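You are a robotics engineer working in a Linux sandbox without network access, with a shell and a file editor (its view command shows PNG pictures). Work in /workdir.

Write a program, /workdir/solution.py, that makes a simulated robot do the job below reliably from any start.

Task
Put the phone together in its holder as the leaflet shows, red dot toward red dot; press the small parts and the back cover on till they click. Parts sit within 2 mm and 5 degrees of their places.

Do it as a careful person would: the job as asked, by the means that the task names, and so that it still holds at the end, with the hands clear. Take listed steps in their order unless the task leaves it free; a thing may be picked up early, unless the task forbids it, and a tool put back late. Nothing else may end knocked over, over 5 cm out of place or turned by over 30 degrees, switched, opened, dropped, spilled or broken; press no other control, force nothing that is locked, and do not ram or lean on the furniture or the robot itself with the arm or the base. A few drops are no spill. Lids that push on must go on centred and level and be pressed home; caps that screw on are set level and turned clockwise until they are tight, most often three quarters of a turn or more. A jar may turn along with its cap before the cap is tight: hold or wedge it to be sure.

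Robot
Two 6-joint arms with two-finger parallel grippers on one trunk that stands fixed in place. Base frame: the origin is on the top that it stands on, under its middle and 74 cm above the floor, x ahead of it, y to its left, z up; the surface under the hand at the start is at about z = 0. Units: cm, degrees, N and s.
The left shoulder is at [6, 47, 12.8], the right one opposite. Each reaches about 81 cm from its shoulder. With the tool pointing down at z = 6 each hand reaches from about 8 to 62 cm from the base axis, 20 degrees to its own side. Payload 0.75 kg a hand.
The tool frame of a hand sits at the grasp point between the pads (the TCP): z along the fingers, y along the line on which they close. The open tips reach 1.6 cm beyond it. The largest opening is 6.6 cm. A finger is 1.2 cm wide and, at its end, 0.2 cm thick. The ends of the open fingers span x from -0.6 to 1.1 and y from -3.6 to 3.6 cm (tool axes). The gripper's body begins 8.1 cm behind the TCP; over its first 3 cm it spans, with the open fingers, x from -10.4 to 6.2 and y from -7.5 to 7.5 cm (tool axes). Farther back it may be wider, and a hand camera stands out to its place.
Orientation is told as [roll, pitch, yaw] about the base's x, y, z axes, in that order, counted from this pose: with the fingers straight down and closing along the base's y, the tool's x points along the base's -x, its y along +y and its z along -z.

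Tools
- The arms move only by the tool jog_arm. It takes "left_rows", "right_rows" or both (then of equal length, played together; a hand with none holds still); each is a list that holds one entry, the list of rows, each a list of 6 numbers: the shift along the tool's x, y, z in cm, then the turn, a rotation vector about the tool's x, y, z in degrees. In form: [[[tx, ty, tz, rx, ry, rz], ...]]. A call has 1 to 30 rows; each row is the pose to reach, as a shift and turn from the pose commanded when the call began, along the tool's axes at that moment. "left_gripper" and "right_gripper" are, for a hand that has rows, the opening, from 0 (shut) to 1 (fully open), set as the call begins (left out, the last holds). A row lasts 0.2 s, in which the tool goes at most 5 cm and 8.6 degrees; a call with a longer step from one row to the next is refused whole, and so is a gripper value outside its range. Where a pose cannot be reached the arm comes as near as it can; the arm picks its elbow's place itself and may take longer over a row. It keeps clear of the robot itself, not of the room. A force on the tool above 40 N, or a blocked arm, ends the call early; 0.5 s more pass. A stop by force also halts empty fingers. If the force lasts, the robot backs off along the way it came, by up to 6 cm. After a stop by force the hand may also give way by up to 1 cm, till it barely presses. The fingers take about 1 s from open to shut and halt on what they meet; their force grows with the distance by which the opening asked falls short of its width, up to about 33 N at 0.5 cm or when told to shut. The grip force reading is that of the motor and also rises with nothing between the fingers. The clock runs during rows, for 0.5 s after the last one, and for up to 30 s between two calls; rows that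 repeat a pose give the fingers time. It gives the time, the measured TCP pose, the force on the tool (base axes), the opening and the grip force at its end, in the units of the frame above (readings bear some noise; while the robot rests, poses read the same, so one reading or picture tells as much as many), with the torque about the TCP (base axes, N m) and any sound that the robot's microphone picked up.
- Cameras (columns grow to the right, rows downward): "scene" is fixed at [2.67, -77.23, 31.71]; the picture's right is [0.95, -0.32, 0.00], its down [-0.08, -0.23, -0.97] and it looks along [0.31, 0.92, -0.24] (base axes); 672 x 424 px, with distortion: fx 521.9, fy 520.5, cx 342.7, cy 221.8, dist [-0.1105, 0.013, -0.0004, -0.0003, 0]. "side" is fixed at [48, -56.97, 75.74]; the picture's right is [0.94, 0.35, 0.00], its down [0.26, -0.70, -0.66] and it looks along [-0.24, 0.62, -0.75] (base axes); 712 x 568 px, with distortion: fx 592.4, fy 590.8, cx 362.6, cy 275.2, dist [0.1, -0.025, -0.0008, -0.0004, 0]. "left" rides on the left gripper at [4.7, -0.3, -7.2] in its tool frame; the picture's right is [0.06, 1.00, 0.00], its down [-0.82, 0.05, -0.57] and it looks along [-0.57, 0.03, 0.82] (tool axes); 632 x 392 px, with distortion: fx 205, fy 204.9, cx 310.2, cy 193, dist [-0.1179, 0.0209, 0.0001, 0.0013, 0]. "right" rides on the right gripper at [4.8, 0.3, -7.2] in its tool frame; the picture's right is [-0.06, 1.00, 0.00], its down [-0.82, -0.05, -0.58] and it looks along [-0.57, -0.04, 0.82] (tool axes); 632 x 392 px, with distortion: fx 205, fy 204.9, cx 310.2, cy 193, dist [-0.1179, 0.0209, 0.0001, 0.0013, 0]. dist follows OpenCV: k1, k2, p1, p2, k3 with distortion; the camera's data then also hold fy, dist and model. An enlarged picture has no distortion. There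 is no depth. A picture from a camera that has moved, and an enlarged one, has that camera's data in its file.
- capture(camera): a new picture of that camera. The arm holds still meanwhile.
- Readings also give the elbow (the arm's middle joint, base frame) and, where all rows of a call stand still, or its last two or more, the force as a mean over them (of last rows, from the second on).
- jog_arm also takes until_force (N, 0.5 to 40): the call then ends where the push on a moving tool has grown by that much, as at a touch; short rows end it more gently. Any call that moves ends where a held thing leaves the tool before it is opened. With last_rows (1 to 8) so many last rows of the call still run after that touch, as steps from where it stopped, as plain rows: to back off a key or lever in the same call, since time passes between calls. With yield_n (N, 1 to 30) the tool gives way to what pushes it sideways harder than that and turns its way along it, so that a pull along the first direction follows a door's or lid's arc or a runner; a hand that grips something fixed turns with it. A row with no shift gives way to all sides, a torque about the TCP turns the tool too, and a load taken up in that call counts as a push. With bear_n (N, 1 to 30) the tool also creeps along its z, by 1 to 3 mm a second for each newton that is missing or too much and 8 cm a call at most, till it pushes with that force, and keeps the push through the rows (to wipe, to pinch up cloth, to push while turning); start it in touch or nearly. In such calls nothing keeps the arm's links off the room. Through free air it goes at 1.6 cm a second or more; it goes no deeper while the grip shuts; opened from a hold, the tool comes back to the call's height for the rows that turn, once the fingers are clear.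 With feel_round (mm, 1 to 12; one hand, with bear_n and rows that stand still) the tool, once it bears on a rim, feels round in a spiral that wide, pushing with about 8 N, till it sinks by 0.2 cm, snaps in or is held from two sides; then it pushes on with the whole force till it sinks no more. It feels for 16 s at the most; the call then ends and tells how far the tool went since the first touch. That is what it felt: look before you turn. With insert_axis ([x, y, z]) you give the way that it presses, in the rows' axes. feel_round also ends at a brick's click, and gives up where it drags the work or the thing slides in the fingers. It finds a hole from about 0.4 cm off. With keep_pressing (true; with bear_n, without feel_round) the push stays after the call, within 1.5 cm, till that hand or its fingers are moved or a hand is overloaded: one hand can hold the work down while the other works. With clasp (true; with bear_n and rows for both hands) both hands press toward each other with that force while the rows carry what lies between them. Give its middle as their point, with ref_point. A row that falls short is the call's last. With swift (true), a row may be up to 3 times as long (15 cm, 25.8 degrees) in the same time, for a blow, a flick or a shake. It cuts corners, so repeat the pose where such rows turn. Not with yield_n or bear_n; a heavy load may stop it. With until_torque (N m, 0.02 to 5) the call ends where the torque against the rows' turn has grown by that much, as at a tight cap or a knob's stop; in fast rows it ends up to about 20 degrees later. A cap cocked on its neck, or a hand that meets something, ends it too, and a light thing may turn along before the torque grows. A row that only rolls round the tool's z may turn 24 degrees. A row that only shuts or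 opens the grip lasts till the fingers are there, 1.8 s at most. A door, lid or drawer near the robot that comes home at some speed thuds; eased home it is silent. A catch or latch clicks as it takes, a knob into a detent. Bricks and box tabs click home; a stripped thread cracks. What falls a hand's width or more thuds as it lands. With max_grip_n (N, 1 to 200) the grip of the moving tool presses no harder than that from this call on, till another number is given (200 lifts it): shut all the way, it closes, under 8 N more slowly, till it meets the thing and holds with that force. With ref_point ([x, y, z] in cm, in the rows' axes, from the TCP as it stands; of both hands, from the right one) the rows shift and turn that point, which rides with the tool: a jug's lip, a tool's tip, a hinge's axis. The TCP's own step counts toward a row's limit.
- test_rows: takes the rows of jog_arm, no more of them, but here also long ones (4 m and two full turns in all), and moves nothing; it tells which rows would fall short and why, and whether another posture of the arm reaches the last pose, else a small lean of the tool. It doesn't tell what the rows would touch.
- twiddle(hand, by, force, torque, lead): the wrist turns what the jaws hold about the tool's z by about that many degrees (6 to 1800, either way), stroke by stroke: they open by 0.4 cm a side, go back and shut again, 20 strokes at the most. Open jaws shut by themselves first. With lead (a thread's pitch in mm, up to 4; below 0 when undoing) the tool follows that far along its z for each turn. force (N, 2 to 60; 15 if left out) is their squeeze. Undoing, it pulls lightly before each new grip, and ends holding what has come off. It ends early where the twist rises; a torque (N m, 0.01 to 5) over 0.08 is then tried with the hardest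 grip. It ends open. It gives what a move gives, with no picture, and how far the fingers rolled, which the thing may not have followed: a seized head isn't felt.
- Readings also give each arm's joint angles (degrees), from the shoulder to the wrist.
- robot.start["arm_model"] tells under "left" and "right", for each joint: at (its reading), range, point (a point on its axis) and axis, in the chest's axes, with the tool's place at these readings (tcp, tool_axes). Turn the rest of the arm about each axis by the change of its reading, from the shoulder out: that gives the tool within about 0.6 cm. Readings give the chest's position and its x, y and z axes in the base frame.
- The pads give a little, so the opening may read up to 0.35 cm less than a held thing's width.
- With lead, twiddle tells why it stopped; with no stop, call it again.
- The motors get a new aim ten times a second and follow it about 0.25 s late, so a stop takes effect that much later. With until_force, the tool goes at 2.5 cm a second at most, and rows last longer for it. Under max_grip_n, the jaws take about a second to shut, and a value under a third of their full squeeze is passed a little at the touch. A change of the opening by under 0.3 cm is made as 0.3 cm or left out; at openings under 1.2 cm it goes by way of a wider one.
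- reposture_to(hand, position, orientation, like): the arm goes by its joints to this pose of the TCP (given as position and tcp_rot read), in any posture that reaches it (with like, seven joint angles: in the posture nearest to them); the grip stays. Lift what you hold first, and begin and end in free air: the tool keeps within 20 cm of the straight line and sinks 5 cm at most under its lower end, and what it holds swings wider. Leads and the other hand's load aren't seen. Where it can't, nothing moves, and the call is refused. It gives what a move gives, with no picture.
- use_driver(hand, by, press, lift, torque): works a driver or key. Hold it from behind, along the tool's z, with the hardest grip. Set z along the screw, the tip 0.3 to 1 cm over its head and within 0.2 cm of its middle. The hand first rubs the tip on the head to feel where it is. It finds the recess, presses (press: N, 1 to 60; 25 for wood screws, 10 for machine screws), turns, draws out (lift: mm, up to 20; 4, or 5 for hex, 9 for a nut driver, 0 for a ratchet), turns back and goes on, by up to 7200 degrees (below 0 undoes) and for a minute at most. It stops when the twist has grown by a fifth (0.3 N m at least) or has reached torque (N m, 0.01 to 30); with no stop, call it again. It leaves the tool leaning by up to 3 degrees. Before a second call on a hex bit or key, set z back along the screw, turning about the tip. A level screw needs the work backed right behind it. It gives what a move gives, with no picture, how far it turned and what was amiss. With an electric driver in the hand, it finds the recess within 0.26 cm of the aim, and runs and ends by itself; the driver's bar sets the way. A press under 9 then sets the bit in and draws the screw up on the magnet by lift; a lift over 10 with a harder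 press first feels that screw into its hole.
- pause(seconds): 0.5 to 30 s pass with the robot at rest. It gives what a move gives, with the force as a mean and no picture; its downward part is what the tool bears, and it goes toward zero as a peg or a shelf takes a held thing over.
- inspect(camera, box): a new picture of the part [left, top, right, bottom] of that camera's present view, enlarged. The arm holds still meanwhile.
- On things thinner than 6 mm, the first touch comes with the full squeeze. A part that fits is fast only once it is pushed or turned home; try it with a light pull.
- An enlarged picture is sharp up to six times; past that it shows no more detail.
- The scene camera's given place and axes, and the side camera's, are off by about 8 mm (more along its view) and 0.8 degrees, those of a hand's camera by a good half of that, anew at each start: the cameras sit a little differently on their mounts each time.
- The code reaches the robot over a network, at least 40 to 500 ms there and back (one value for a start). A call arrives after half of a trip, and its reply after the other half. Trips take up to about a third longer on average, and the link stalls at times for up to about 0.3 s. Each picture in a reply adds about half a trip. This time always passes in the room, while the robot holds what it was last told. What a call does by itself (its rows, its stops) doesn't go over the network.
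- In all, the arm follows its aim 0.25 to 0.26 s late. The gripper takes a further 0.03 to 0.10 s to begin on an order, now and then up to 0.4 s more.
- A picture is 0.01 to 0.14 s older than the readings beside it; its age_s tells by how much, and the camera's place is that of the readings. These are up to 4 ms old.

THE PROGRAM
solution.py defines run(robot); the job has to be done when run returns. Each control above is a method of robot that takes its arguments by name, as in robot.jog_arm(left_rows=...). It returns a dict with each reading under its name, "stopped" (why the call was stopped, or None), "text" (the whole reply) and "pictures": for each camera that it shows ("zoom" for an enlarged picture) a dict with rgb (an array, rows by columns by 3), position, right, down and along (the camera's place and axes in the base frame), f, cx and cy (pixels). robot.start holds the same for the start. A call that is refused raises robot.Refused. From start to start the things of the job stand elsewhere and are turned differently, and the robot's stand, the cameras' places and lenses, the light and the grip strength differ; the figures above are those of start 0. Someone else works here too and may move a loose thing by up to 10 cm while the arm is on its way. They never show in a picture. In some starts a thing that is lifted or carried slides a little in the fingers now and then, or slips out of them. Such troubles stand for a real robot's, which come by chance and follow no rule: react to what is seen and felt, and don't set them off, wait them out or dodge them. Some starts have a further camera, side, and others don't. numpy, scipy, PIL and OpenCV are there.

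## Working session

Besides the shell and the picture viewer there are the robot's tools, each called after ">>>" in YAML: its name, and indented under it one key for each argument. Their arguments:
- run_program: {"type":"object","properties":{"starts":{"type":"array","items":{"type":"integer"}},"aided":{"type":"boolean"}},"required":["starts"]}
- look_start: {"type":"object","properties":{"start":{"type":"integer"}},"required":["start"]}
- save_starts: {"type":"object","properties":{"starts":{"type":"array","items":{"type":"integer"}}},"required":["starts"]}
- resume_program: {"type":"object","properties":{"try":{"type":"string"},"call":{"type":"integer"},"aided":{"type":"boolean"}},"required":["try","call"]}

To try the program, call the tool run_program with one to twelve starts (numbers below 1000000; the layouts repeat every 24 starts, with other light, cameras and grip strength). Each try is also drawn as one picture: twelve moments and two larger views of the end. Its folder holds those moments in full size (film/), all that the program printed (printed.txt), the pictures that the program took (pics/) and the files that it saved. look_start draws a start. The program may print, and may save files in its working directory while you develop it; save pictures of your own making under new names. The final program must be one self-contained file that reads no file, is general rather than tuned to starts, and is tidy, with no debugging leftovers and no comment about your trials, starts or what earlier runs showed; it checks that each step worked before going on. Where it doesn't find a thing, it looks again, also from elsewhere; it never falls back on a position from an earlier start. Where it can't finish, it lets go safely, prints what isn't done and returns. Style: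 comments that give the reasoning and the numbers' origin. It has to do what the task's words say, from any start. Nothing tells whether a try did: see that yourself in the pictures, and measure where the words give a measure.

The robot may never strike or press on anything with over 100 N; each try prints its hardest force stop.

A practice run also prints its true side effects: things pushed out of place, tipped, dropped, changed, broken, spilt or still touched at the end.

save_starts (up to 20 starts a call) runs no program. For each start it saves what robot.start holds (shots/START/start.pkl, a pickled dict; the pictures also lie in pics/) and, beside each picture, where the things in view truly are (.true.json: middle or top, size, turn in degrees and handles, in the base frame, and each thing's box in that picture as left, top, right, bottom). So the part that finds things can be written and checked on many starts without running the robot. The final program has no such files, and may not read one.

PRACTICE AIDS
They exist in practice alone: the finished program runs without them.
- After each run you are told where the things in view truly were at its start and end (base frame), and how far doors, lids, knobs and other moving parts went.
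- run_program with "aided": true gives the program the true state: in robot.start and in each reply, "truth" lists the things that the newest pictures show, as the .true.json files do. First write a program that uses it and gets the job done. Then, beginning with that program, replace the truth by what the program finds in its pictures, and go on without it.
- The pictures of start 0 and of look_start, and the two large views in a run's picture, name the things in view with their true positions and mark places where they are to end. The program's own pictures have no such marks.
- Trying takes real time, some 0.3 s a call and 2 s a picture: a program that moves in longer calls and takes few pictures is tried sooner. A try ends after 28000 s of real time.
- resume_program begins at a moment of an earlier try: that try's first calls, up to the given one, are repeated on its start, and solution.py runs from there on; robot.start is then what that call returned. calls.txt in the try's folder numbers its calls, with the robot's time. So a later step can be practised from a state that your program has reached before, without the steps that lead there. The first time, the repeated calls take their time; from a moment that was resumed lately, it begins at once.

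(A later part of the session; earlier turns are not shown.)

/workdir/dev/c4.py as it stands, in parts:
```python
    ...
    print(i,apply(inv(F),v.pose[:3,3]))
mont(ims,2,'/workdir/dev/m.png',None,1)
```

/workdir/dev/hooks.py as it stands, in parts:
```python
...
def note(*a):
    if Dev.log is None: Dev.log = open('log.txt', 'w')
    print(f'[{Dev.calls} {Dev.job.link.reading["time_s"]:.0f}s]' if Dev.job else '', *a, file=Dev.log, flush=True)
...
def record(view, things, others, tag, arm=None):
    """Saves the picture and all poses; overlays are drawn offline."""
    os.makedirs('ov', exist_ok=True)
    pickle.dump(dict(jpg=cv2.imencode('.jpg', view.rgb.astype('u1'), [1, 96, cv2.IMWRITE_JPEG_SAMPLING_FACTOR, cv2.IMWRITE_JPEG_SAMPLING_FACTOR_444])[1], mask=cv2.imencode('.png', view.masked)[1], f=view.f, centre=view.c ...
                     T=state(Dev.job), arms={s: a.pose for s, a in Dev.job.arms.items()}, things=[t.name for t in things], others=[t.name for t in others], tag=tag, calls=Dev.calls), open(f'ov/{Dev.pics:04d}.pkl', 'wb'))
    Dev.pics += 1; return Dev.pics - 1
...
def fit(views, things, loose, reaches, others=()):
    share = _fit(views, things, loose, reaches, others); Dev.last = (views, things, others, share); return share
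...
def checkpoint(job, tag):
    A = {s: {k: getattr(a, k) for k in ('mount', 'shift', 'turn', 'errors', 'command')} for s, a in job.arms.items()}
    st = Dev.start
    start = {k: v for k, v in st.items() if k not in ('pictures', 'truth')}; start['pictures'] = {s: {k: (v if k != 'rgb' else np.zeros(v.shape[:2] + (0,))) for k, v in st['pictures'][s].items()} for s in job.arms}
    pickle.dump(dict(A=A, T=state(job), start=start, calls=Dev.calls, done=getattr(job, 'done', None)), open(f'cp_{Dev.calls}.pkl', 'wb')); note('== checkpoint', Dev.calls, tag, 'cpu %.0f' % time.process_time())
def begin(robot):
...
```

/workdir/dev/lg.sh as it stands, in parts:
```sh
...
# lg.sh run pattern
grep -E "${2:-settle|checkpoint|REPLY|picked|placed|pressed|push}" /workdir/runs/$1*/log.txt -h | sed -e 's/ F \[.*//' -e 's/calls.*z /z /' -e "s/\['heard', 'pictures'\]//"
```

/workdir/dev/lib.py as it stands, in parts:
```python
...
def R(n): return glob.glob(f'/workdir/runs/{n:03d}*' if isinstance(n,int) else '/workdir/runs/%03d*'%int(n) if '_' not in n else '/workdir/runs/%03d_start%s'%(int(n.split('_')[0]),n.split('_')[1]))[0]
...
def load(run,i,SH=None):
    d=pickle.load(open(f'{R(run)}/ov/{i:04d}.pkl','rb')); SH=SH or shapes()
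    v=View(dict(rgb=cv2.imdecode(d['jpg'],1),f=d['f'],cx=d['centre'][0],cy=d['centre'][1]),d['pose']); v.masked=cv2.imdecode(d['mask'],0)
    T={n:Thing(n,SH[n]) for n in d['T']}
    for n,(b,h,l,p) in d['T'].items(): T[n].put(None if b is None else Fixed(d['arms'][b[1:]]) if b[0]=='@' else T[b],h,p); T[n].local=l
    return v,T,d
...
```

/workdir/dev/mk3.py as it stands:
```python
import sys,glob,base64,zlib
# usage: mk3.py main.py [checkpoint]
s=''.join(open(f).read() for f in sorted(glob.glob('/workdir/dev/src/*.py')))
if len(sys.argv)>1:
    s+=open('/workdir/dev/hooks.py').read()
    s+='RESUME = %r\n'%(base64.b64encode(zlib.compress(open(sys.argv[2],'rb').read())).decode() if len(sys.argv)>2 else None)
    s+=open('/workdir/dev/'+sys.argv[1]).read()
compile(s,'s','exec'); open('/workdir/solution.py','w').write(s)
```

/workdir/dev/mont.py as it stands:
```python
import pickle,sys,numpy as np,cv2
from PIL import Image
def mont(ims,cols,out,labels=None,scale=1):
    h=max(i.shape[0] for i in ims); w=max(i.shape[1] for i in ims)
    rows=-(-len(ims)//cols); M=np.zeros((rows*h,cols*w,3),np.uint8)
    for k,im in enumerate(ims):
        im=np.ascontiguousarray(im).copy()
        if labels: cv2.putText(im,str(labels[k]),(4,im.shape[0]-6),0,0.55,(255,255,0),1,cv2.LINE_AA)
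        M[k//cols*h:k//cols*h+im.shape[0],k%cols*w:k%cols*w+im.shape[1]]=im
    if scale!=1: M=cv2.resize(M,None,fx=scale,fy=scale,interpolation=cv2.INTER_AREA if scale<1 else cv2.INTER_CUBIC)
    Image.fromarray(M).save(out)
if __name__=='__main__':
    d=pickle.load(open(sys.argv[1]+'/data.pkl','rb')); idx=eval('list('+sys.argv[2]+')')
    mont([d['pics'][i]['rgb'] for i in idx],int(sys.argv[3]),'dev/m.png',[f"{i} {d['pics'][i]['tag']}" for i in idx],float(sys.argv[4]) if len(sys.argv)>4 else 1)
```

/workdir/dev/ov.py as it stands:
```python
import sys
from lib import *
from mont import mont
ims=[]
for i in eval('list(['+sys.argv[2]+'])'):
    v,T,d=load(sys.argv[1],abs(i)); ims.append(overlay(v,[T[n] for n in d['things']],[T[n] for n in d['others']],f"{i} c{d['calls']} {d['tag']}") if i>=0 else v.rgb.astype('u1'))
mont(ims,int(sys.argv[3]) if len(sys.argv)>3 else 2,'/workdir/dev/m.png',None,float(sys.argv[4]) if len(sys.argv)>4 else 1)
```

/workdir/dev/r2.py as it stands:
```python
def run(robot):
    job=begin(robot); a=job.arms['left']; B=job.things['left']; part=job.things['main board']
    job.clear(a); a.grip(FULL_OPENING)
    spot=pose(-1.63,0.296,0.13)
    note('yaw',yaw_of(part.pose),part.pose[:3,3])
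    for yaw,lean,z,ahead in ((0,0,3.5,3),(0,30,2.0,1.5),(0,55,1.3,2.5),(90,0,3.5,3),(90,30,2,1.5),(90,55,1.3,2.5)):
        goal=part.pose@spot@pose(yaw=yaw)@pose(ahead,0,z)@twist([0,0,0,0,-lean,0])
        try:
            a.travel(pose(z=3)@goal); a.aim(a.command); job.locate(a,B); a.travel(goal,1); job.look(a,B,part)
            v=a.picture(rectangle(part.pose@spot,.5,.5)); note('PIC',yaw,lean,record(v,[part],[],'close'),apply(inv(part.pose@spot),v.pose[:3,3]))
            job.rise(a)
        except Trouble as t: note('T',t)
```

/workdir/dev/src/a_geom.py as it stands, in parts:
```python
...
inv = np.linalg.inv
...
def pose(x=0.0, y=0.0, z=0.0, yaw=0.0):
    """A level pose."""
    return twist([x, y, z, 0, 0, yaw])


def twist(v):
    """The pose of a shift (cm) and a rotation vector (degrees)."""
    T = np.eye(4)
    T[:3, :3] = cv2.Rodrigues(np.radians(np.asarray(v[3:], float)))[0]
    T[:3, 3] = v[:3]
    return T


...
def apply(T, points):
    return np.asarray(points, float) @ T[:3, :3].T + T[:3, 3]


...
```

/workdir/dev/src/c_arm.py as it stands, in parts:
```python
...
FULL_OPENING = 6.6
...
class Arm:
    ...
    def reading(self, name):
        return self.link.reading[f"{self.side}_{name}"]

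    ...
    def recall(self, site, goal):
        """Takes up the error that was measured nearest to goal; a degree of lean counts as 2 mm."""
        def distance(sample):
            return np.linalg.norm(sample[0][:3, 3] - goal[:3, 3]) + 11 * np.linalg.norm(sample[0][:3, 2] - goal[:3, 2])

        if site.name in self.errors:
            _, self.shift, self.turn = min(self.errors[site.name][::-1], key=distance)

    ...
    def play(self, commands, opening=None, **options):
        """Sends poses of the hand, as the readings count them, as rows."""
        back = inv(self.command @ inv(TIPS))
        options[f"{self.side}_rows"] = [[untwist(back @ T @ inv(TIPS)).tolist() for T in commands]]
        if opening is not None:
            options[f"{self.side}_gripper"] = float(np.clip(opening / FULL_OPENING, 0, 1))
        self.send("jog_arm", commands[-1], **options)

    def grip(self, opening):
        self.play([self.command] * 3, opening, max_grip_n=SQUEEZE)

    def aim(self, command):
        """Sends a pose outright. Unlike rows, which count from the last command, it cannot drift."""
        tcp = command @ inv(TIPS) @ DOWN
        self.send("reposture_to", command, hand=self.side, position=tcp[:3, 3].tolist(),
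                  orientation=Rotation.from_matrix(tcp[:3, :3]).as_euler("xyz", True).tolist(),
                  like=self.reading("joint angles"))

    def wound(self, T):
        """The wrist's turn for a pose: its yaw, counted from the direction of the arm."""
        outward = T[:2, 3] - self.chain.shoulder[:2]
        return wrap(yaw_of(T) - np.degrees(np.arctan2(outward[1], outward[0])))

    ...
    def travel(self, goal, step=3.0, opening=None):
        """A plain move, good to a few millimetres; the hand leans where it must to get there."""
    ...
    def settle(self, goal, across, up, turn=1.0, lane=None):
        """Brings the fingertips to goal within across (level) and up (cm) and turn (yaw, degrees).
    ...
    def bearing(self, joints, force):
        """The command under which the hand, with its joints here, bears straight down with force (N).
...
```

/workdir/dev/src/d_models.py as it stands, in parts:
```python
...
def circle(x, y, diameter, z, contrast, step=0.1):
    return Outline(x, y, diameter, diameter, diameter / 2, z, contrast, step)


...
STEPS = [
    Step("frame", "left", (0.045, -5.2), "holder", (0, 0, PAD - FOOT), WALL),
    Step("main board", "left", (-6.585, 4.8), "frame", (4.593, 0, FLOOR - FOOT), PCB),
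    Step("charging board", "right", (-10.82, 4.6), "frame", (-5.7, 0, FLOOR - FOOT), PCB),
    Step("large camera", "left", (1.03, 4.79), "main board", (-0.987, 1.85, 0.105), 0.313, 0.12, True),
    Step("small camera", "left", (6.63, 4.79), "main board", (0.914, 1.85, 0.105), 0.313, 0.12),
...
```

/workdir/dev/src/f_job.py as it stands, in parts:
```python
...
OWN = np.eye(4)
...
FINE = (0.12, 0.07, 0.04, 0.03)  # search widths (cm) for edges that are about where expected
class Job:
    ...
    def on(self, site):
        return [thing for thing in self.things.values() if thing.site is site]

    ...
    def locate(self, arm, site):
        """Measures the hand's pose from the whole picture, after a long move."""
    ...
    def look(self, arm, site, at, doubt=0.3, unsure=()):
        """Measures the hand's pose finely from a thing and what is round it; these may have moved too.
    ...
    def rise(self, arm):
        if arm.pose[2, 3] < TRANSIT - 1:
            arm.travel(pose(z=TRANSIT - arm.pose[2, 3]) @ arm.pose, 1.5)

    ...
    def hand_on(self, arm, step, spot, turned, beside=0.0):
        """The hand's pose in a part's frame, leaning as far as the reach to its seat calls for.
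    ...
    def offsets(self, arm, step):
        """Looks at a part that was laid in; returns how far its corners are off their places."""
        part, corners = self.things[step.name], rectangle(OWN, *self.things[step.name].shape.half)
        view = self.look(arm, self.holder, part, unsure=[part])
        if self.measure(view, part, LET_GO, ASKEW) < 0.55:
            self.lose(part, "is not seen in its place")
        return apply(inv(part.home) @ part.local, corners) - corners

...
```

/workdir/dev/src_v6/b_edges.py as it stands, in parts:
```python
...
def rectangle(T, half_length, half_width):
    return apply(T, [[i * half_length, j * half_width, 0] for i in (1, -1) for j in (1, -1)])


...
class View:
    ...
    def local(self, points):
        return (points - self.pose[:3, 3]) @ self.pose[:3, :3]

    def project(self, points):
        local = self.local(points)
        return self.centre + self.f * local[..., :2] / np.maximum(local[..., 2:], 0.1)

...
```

```bash
cd /workdir/dev; grep -E "PIC|T |look|yaw" ../runs/092_start1/log.txt | cut -c1-200; cat > c5.py <<'E'
from lib import *
from mont import mont
import re
ids=[int(l.split()[5]) for l in open(R(92)+'/log.txt') if ' PIC ' in l]
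ims=[]
for i in ids:
    v,T,d=load(92,i); B=T['main board'].pose@pose(-1.63,.296,0)
    c=v.project(apply(B,[[0,0,0.13]]))[0]
    w=1.0*v.f/v.local(apply(B,[[0,0,0.13]]))[0,2]
    k=320/w; M=np.array([[k,0,320-k*c[0]],[0,k,240-k*c[1]]])
    im=cv2.warpAffine((255*(v.rgb/255)**0.5).astype('u1'),M,(640,480),flags=cv2.INTER_CUBIC)
    def rect(T,a,b,col):
        p=v.project(rectangle(T,a,b))[[0,1,3,2]]@M[:,:2].T+M[:,2]
        for q in p: cv2.circle(im,(int(q[0]),int(q[1])),2,col,-1)
    rect(B@pose(z=.135),.303,.505,(255,0,0)); rect(B@pose(z=.065),.303,.505,(0,128,255))
    cv2.putText(im,str(i),(5,20),0,.7,(255,255,0),2); ims.append(im)
mont(ims,2,'/workdir/dev/m.png',None,1)
E
python3 c5.py
```

```text
[126 206s] yaw -55.89209819418191 [24.19 35.88  1.4 ]
[133 215s]   look left left 1 share 0.93 shift [-0.33  0.23 -0.09] turn [-0.92 -1.14 -0.03] z 5.06 | main 0.92 [-2  0  0]
[134 215s] PIC 0 0 2 [-1.49 -0.24 13.1 ]
[141 223s]   look left left 4 share 0.83 shift [-0.29  0.57 -0.09] turn [-0.04 -1.55  0.57] z 3.55 | main 0.82 [ 0  1 -1]
[142 223s] PIC 0 30 5 [-7.39 -0.02  8.07]
[150 232s]   look left left 7 share 0.76 shift [-0.63  0.74 -0.44] turn [ 1.23 -0.47  0.89] z 3.17 | main 0.73 [-1  0 -1]
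[151 232s] PIC 0 55 8 [-8.05 -0.03  3.6 ]
[153 236s] T the left arm was stopped: stopped in row 7 (left hand): the arm was blocked (upper arm on something outside); the commanded pose is now the measured one
[154 237s] T the left arm was stopped: stopped in row 3 (left hand): the arm was blocked (upper arm on something outside); the commanded pose is now the measured one
[155 238s] T the left arm was stopped: stopped in row 3 (left hand): the arm was blocked (upper arm on something outside); the commanded pose is now the measured one
```

View /workdir/dev/m.png

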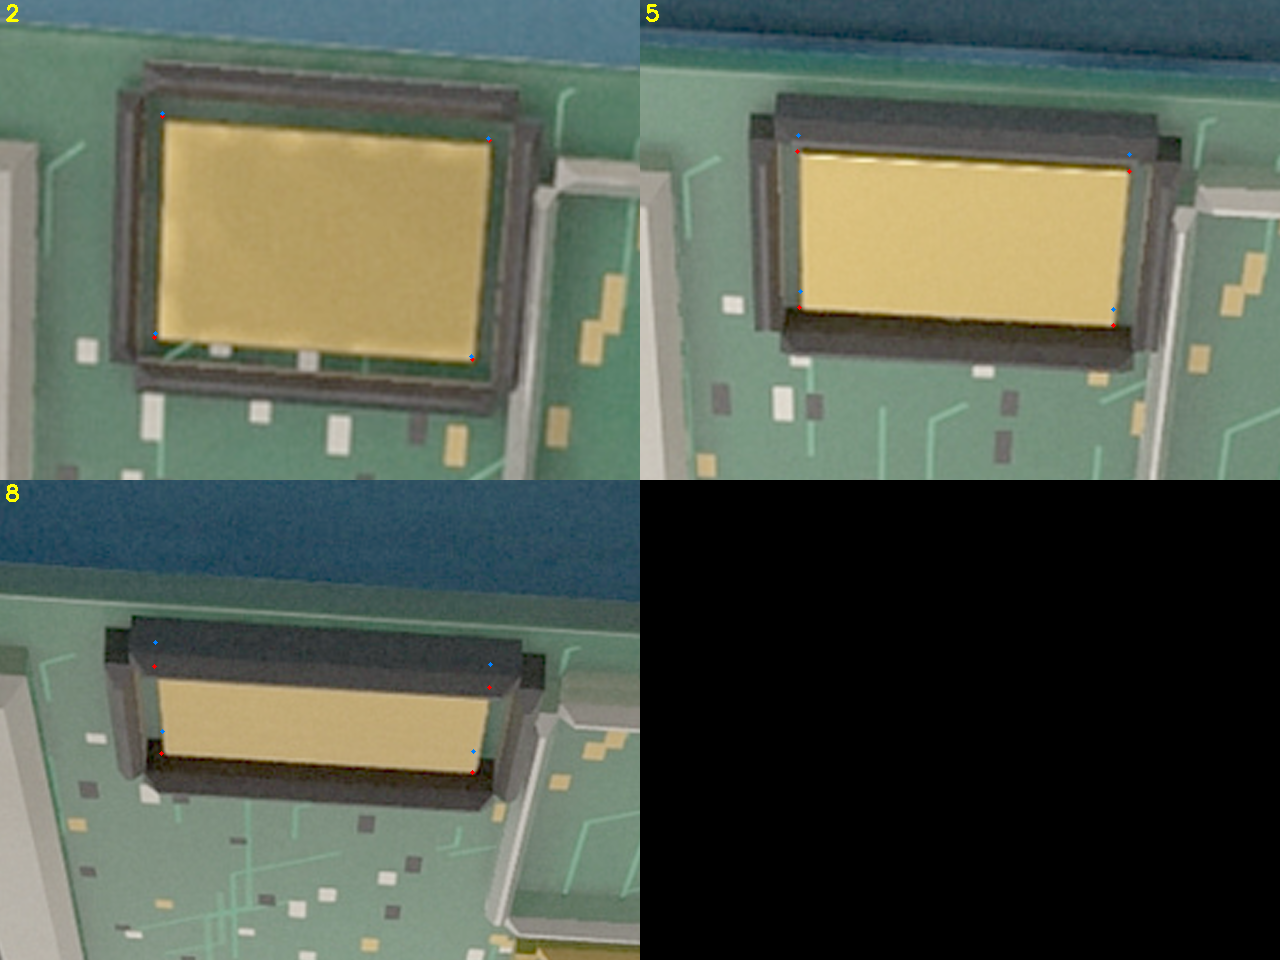

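```bash
cd /workdir/dev; cat > r2.py <<'E'
def run(robot):
    job=begin(robot); h=job.holder; part=job.things['connector strip']; step=STEPS[9]; F=job.things['frame'].pose
    a,b=job.arms['right'],job.arms['left']
    job.offsets(a,step); job.rise(a)
    hand=job.hand_on(a,step,(0,0,0.025),True)
    a.travel(pose(z=3)@part.pose@hand,2); a.aim(a.command); job.locate(a,h); a.travel(pose(z=1.2)@part.pose@hand,1); job.look(a,h,part)
    up=min((pose(-4.06,0,0.04,flip) for flip in (0,180)),key=lambda T:abs(b.wound(part.pose@T)))
    goal=part.pose@up@pose(-1.5,0,1.8)@twist([0,0,0,0,-30,0])
    b.recall(h,goal); b.travel(pose(y=4,z=3)@goal,2,FULL_OPENING); b.aim(b.command); job.locate(b,h); b.travel(goal,1); job.look(b,h,part)
    a.grip(0); a.settle(pose(z=0.5)@part.pose@hand,0.1,0.15)
    checkpoint(job,'ready')
    def both(tag):
        vs=[job.look(x,h,part,0.1,unsure=[part]) for x in (a,b)]
        others=[t for t in job.on(h) if t is not part]
        s=fit(vs,[part],{part:([.2,.2,.2,3,3,3],OWN)},(0.2,*FINE),others)
        ends=[]
        for x,B,p in ((4.06,'main board',(-1.63,.296,0)),(-4.06,'charging board',(.545,.295,0))):
            e=apply(inv(job.things[B].pose@pose(*p)),apply(part.pose,[x,0,0])); e[2]=apply(part.local,[x,0,0])[2]-.78; ends.append(e)
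        note('BOTH',tag,record(vs[0],[part],others,tag),record(vs[1],[part],others,tag),'share %.2f'%s,'main',(ends[0]*100).round(),'char',(ends[1]*100).round(),'tip',(apply(inv(F),a.pose[:3,3])*100).round(),a.reading('contact_force'),job.link.clicked)
        return ends
    for trial in range(4):
        ends=both('hover')
        goal=part.pose@hand
        a.settle(pose(z=0.12)@goal,0.07,0.08,lane=0.1)
        J=a.joints; pull=np.zeros(3)
        def bear(f):
            T=a.bearing(J,f); p=pose(*T[:3,3]); a.play([pose(*pull[:2])@p@pose(yaw=pull[2])@inv(p)@T]*2)
        pull[:2]=[0.04,0.08]
        for f in (1.5,3,4.5,4.5,6,6,6,6,8):
            bear(f); ends=both('f%.1f'%f)
            if job.link.clicked: break
            m=(ends[0]+ends[1])[:2]/2; yaw=np.degrees((ends[0][1]-ends[1][1])/8.12)
            pull[:2]-=1.0*F[:2,:2]@m; pull[2]-=yaw
        for f in (12,20,30):
            if job.link.clicked: break
            bear(f); both('f%.1f'%f)
        for f in (12,5,0): bear(f)
        a.travel(pose(z=0.6)@goal,0.7)
        if job.link.clicked: break
    both('end')
E
python3 mk3.py r2.py ../runs/090_start1/cp_777.pkl
```

```text
(no output)
```

>>> resume_program:
  try: "090_start1"
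  call: 777

```text
start 1: the program crashed; ended at 1032 s after 18 calls; force stops 0; side effects: none; picture: runs/093_start1/film.png
truly, at the start (base frame, cm): phone frame middle [19.6, 24.6, 1.8], turned -57.0 degrees; main board middle [24.4, 35.6, 1.5], turned -57.0 degrees; charging board middle [40.3, -18.6, 1.6], turned -101.0 degrees; phone battery middle [26.7, -35.9, 1.6], turned -101.0 degrees; large camera middle [28.6, 29.2, 1.6], turned -57.0 degrees; small camera middle [31.6, 24.5, 1.6], turned -57.0 degrees; loudspeaker middle [36.9, -23.5, 1.6], turned -101.0 degrees; vibration motor middle [41.7, -24.4, 1.6], turned -101.0 degrees; board shield middle [39.7, -34.8, 1.4], turned -101.0 degrees; connector strip middle [35.0, -33.9, 1.3], turned -101.0 degrees; back cover middle [29.2, -22.3, 1.5], turned -101.0 degrees; blue parts board middle [24.0, 27.4, 0.7], turned -57.0 degrees; blue parts board middle [33.8, -28.4, 0.7], turned -101.0 degrees; leaflet middle [61.9, -7.0, 13.3], turned -86.0 degrees
truly, at the end (base frame, cm): phone frame middle [28.9, -1.5, 2.4], turned -90.0 degrees; main board middle [28.8, -6.1, 2.4], turned -90.0 degrees; charging board middle [28.8, 4.2, 2.4], turned -90.0 degrees; phone battery middle [28.9, -0.4, 2.5], turned -90.0 degrees; large camera middle [30.7, -5.1, 2.6], turned -90.0 degrees; small camera middle [30.7, -7.0, 2.6], turned -90.0 degrees; loudspeaker middle [27.4, 4.1, 2.5], turned -91.0 degrees; vibration motor middle [30.4, 4.1, 2.5], turned -90.0 degrees; board shield middle [27.2, -5.7, 2.5], turned -89.0 degrees; connector strip middle [29.1, -0.4, 2.7], turned -90.0 degrees; back cover middle [29.0, -22.3, 1.5], turned -100.0 degrees; blue parts board middle [23.9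, 27.4, 0.7], turned -57.0 degrees; blue parts board middle [33.5, -28.4, 0.7], turned -100.0 degrees; leaflet middle [61.9, -7.0, 13.3], turned -86.0 degrees
Traceback (most recent call last):
  File "solution.py", line 1378, in run
    a.grip(0); a.settle(pose(z=0.5)@part.pose@hand,0.1,0.15)
               ~~~~~~~~^^^^^^^^^^^^^^^^^^^^^^^^^^^^^^^^^^^^^
  File "solution.py", line 1301, in g
    c = Dev.calls; r = f(self, *a, **k); after(self, r, Dev.calls - c, *a, **k); return r
                       ~^^^^^^^^^^^^^^^
  File "solution.py", line 645, in settle
    self.step(goal, bool(lane))
    ~~~~~~~~~^^^^^^^^^^^^^^^^^^
  File "solution.py", line 622, in step
    self.aim(self.chain.forward(aim)[0])
    ~~~~~~~~^^^^^^^^^^^^^^^^^^^^^^^^^^^^
  File "solution.py", line 536, in aim
    self.send("reposture_to", command, hand=self.side, position=tcp[:3, 3].tolist(),
    ~~~~~~~~~^^^^^^^^^^^^^^^^^^^^^^^^^^^^^^^^^^^^^^^^^^^^^^^^^^^^^^^^^^^^^^^^^^^^^^^
  File "solution.py", line 517, in send
    stopped = self.link.call(control, **arguments)["stopped"]
              ~~~~~~~~~~~~~~^^^^^^^^^^^^^^^^^^^^^^
  File "solution.py", line 1281, in call
    try: r = _call(self, control, **k)
             ~~~~~^^^^^^^^^^^^^^^^^^^^
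  File "solution.py", line 388, in call
    raise Trouble(f"{control} was refused: {refusal}") from None
<run_path>.Trouble: reposture_to was refused: it found no way there; nothing moved
```

```bash
cd /workdir/dev; sed -i 's/pose(-1.5,0,1.8)@twist(\[0,0,0,0,-30,0\])/pose(-8.5,0,6)@twist([0,0,0,0,-32,0])/' r2.py; python3 mk3.py r2.py ../runs/090_start1/cp_777.pkl
```

```text
(no output)
```

>>> resume_program:
  try: "090_start1"
  call: 777

```text
start 1: the program ran to its end; ended at 1246 s after 261 calls; force stops 0; side effects: none; picture: runs/094_start1/film.png
truly, at the start (base frame, cm): phone frame middle [19.6, 24.6, 1.8], turned -57.0 degrees; main board middle [24.4, 35.6, 1.5], turned -57.0 degrees; charging board middle [40.3, -18.6, 1.6], turned -101.0 degrees; phone battery middle [26.7, -35.9, 1.6], turned -101.0 degrees; large camera middle [28.6, 29.2, 1.6], turned -57.0 degrees; small camera middle [31.6, 24.5, 1.6], turned -57.0 degrees; loudspeaker middle [36.9, -23.5, 1.6], turned -101.0 degrees; vibration motor middle [41.7, -24.4, 1.6], turned -101.0 degrees; board shield middle [39.7, -34.8, 1.4], turned -101.0 degrees; connector strip middle [35.0, -33.9, 1.3], turned -101.0 degrees; back cover middle [29.2, -22.3, 1.5], turned -101.0 degrees; blue parts board middle [24.0, 27.4, 0.7], turned -57.0 degrees; blue parts board middle [33.8, -28.4, 0.7], turned -101.0 degrees; leaflet middle [61.9, -7.0, 13.3], turned -86.0 degrees
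truly, at the end (base frame, cm): phone frame middle [28.9, -1.5, 2.4], turned -90.0 degrees; main board middle [28.9, -6.1, 2.4], turned -89.0 degrees; charging board middle [28.9, 4.2, 2.4], turned -90.0 degrees; phone battery middle [28.9, -0.4, 2.5], turned -90.0 degrees; large camera middle [30.7, -5.1, 2.6], turned -89.0 degrees; small camera middle [30.8, -7.0, 2.6], turned -90.0 degrees; loudspeaker middle [27.4, 4.2, 2.5], turned -91.0 degrees; vibration motor middle [30.5, 4.2, 2.5], turned -90.0 degrees; board shield middle [27.3, -5.7, 2.5], turned -89.0 degrees; connector strip middle [29.1, -0.4, 2.7], turned -89.0 degrees; back cover middle [29.0, -22.3, 1.5], turned -100.0 degrees; blue parts board middle [23.9, 27.4, 0.7], turned -57.0 degrees; blue parts board middle [33.5, -28.4, 0.7], turned -100.0 degrees; leaflet middle [61.9, -7.0, 13.3], turned -86.0 degrees
```

```bash
cd /workdir/runs/094_start1; grep -E "BOTH|REPLY|check" log.txt | cut -c1-220
```

```text
[796 1034s] == checkpoint 796 ready cpu 2
[799 1035s] BOTH hover 8 9 share 0.69 main [-1.  3.  1.] char [-7.  4.  3.] tip [-98.  26. 123.] [-2.0, -5.0, 0.2] False
[812 1062s] BOTH f1.5 12 13 share 0.66 main [-1.  0.  0.] char [-4.  3. -9.] tip [-99.  30.  76.] [-0.4, -2.8, 2.2] False
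[816 1065s] BOTH f3.0 16 17 share 0.66 main [-6.  3. -3.] char [-10.   6.  -9.] tip [-106.   33.   73.] [2.2, 2.6, 5.2] False
[820 1068s] BOTH f4.5 20 21 share 0.65 main [ -6.   2. -10.] char [ -9.   6. -10.] tip [-106.   32.   70.] [1.8, 3.6, 7.7] False
[824 1071s] BOTH f4.5 24 25 share 0.65 main [-2.  1. -7.] char [-5.  2. -9.] tip [-100.   31.   71.] [0.7, 2.3, 5.6] False
[828 1074s] BOTH f6.0 28 29 share 0.66 main [-2. -0. -8.] char [ -4.   2. -10.] tip [-99.  30.  70.] [1.3, 3.2, 9.2] False
[832 1077s] BOTH f6.0 32 33 share 0.65 main [ -1.  -3. -10.] char [ -3.   2. -11.] tip [-99.  27.  70.] [2.4, 4.3, 8.9] False
[836 1080s] BOTH f6.0 36 37 share 0.65 main [ -1.  -2. -11.] char [ -3.   2. -10.] tip [-97.  27.  70.] [2.0, 4.0, 8.5] False
[840 1083s] BOTH f6.0 40 41 share 0.63 main [ -1.  -3. -11.] char [ -4.   1. -10.] tip [-97.  26.  71.] [2.5, 4.8, 8.5] False
[844 1086s] BOTH f8.0 44 45 share 0.63 main [ -4.  -2. -13.] char [-7.  1. -8.] tip [-100.   26.   70.] [3.2, 4.1, 9.5] False
[848 1089s] BOTH f12.0 48 49 share 0.62 main [ -1.  -0. -18.] char [ -2.   0. -10.] tip [-99.  25.  70.] [1.8, 4.5, 11.9] False
[852 1092s] BOTH f20.0 52 53 share 0.63 main [ -2.  -2. -14.] char [-5.  0. -9.] tip [-98.  25.  70.] [0.7, 2.5, 19.1] False
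[856 1095s] BOTH f30.0 56 57 share 0.62 main [  2.  -0. -18.] char [ -1.   0. -11.] tip [-98.  25.  69.] [1.9, 3.7, 30.6] False
[863 1101s] BOTH hover 60 61 share 0.72 main [-2. -2. -1.] char [-5. -3.  5.] tip [-89.  18. 136.] [-3.2, -5.8, -0.7] False
[872 1117s] BOTH f1.5 64 65 share 0.65 main [ 1. -7. -4.] char [-1. -3. -9.] tip [-98.  12.  76.] [-1.4, -2.2, 1.8] False
[876 1120s] BOTH f3.0 68 69 share 0.64 main [ 5. -5. -8.] char [  2.  -3. -12.] tip [-98.  13.  75.] [-0.2, -1.5, 4.3] False
[880 1123s] BOTH f4.5 72 73 share 0.65 main [ 2. -4. -6.] char [ -0.  -3. -10.] tip [-98.  14.  74.] [-2.2, -5.0, 4.4] False
[884 1126s] BOTH f4.5 76 77 share 0.63 main [  9.  -2. -11.] char [  6.  -2. -14.] tip [-99.  14.  74.] [-1.9, -3.8, 4.4] False
[888 1129s] BOTH f6.0 80 81 share 0.62 main [ -3.  -0. -14.] char [ -5.   2. -12.] tip [-106.   19.   70.] [-2.6, -3.7, 6.6] False
[892 1132s] BOTH f6.0 84 85 share 0.63 main [ -1.   1. -19.] char [ -3.   1. -13.] tip [-106.   18.   70.] [-1.1, -0.8, 8.3] False
[896 1135s] BOTH f6.0 88 89 share 0.63 main [ -0.   1. -19.] char [ -2.   1. -14.] tip [-107.   19.   70.] [-0.2, -0.5, 7.0] False
[900 1138s] BOTH f6.0 92 93 share 0.70 main [  3.   2. -24.] char [  1.   1. -16.] tip [-107.   18.   70.] [-1.0, -0.3, 7.8] False
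[904 1141s] BOTH f8.0 96 97 share 0.70 main [  3.   2. -25.] char [  2.   1. -17.] tip [-108.   18.   70.] [-0.2, -0.3, 9.8] False
[908 1144s] BOTH f12.0 100 101 share 0.64 main [  0.   1. -21.] char [ -1.   1. -15.] tip [-108.   20.   70.] [-0.1, -0.2, 12.5] False
[912 1147s] BOTH f20.0 104 105 share 0.65 main [  3.   0. -23.] char [  1.   1. -17.] tip [-110.   19.   69.] [1.6, 1.0, 21.9] False
[916 1150s] BOTH f30.0 108 109 share 0.63 main [  4.  -0. -20.] char [  2.   2. -17.] tip [-109.   20.   68.] [0.5, -1.0, 30.4] False
[923 1157s] BOTH hover 112 113 share 0.69 main [ 11.  11. -19.] char [ 6. 11. -6.] tip [-99.  16. 120.] [2.7, 4.9, -0.1] False
[931 1163s] BOTH f1.5 116 117 share 0.63 main [  2.   7. -11.] char [ -0.   6. -14.] tip [-96.  36.  75.] [-0.7, -2.2, 4.1] False
[935 1166s] BOTH f3.0 120 121 share 0.63 main [  4.   8. -18.] char [ -0.   7. -17.] tip [-99.  36.  74.] [0.4, -1.2, 6.3] False
[939 1169s] BOTH f4.5 124 125 share 0.67 main [  1.   9. -24.] char [ -0.   7. -17.] tip [-100.   35.   71.] [-0.3, -0.9, 7.1] False
[943 1172s] BOTH f4.5 128 129 share 0.66 main [  1.   7. -23.] char [ -1.   7. -17.] tip [-99.  35.  71.] [1.3, -0.1, 7.1] False
[947 1175s] BOTH f6.0 132 133 share 0.68 main [  2.   7. -23.] char [ -1.   7. -17.] tip [-100.   35.   70.] [1.5, 2.2, 11.8] False
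[951 1178s] BOTH f6.0 136 137 share 0.67 main [  2.   7. -22.] char [ -1.   7. -17.] tip [-100.   35.   70.] [1.9, 2.2, 11.2] False
[955 1181s] BOTH f6.0 140 141 share 0.61 main [ -0.   6. -20.] char [ -3.   7. -16.] tip [-100.   35.   71.] [1.0, 2.3, 11.1] False
[959 1184s] BOTH f6.0 144 145 share 0.65 main [ -6.   4. -13.] char [ -8.   7. -12.] tip [-100.   34.   71.] [3.5, 4.9, 11.3] False
[963 1187s] BOTH f8.0 148 149 share 0.64 main [ -6.   4. -12.] char [ -9.   7. -12.] tip [-101.   34.   71.] [3.1, 2.8, 12.5] False
[967 1190s] BOTH f12.0 152 153 share 0.63 main [ -6.   4. -12.] char [ -9.   7. -12.] tip [-100.   33.   70.] [3.2, 4.1, 14.9] False
[971 1193s] BOTH f20.0 156 157 share 0.64 main [ -6.   3. -12.] char [ -8.   7. -12.] tip [-99.  33.  70.] [3.5, 4.3, 21.7] False
[975 1196s] BOTH f30.0 160 161 share 0.65 main [ -5.   3. -11.] char [ -7.   7. -12.] tip [-97.  33.  69.] [2.7, 3.3, 31.7] False
[982 1202s] BOTH hover 164 165 share 0.69 main [ 1. -3. -3.] char [-2.  0.  4.] tip [-92.  27.  97.] [0.5, 1.7, -1.3] False
[987 1206s] BOTH f1.5 168 169 share 0.65 main [ 1. -6. -3.] char [ -0.  -1. -10.] tip [-89.  23.  77.] [0.0, -2.7, 2.1] False
[991 1209s] BOTH f3.0 172 173 share 0.65 main [ 1. -3. -6.] char [ -1.  -2. -10.] tip [-90.  23.  75.] [-1.3, -2.6, 2.3] False
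[995 1212s] BOTH f4.5 176 177 share 0.64 main [  5.  -1. -16.] char [  3.  -2. -13.] tip [-92.  23.  74.] [-1.2, -0.9, 5.6] False
[999 1215s] BOTH f4.5 180 181 share 0.63 main [  6.   2. -18.] char [  4.  -2. -14.] tip [-92.  23.  73.] [-0.8, -0.4, 5.9] False
[1003 1218s] BOTH f6.0 184 185 share 0.67 main [  4.   2. -24.] char [  4.  -2. -15.] tip [-93.  22.  72.] [-1.4, -3.1, 6.1] False
[1007 1221s] BOTH f6.0 188 189 share 0.68 main [  4.   2. -25.] char [  4.  -1. -16.] tip [-94.  23.  71.] [-2.1, -1.5, 7.3] False
[1011 1224s] BOTH f6.0 192 193 share 0.68 main [  5.   1. -25.] char [  5.  -1. -16.] tip [-94.  23.  71.] [-3.3, -4.0, 6.5] False
[1015 1227s] BOTH f6.0 196 197 share 0.66 main [  6.   3. -27.] char [  5.  -0. -17.] tip [-96.  23.  71.] [-0.8, -1.7, 7.7] False
[1019 1230s] BOTH f8.0 200 201 share 0.68 main [  5.   1. -24.] char [  4.   0. -17.] tip [-97.  25.  71.] [-3.3, -5.0, 8.4] False
[1023 1232s] BOTH f12.0 204 205 share 0.66 main [  4.   1. -26.] char [  4.   1. -18.] tip [-99.  26.  70.] [-1.1, -2.0, 13.7] False
[1027 1236s] BOTH f20.0 208 209 share 0.68 main [  4.   1. -24.] char [  2.   1. -17.] tip [-100.   26.   70.] [-1.9, -4.7, 19.9] False
[1031 1238s] BOTH f30.0 212 213 share 0.68 main [  4.  -1. -23.] char [  3.   1. -18.] tip [-100.   26.   69.] [-0.6, -1.3, 31.5] False
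[1038 1245s] BOTH end 216 217 share 0.67 main [ 16.  -2. -22.] char [ 15. -11.  -8.] tip [-101.   13.  117.] [2.8, 6.5, -0.7] False
```

```bash
cd /workdir/dev; python3 ov.py 94 "8,9,56,57,108,109" 2 1.3
```

```text
(no output)
```

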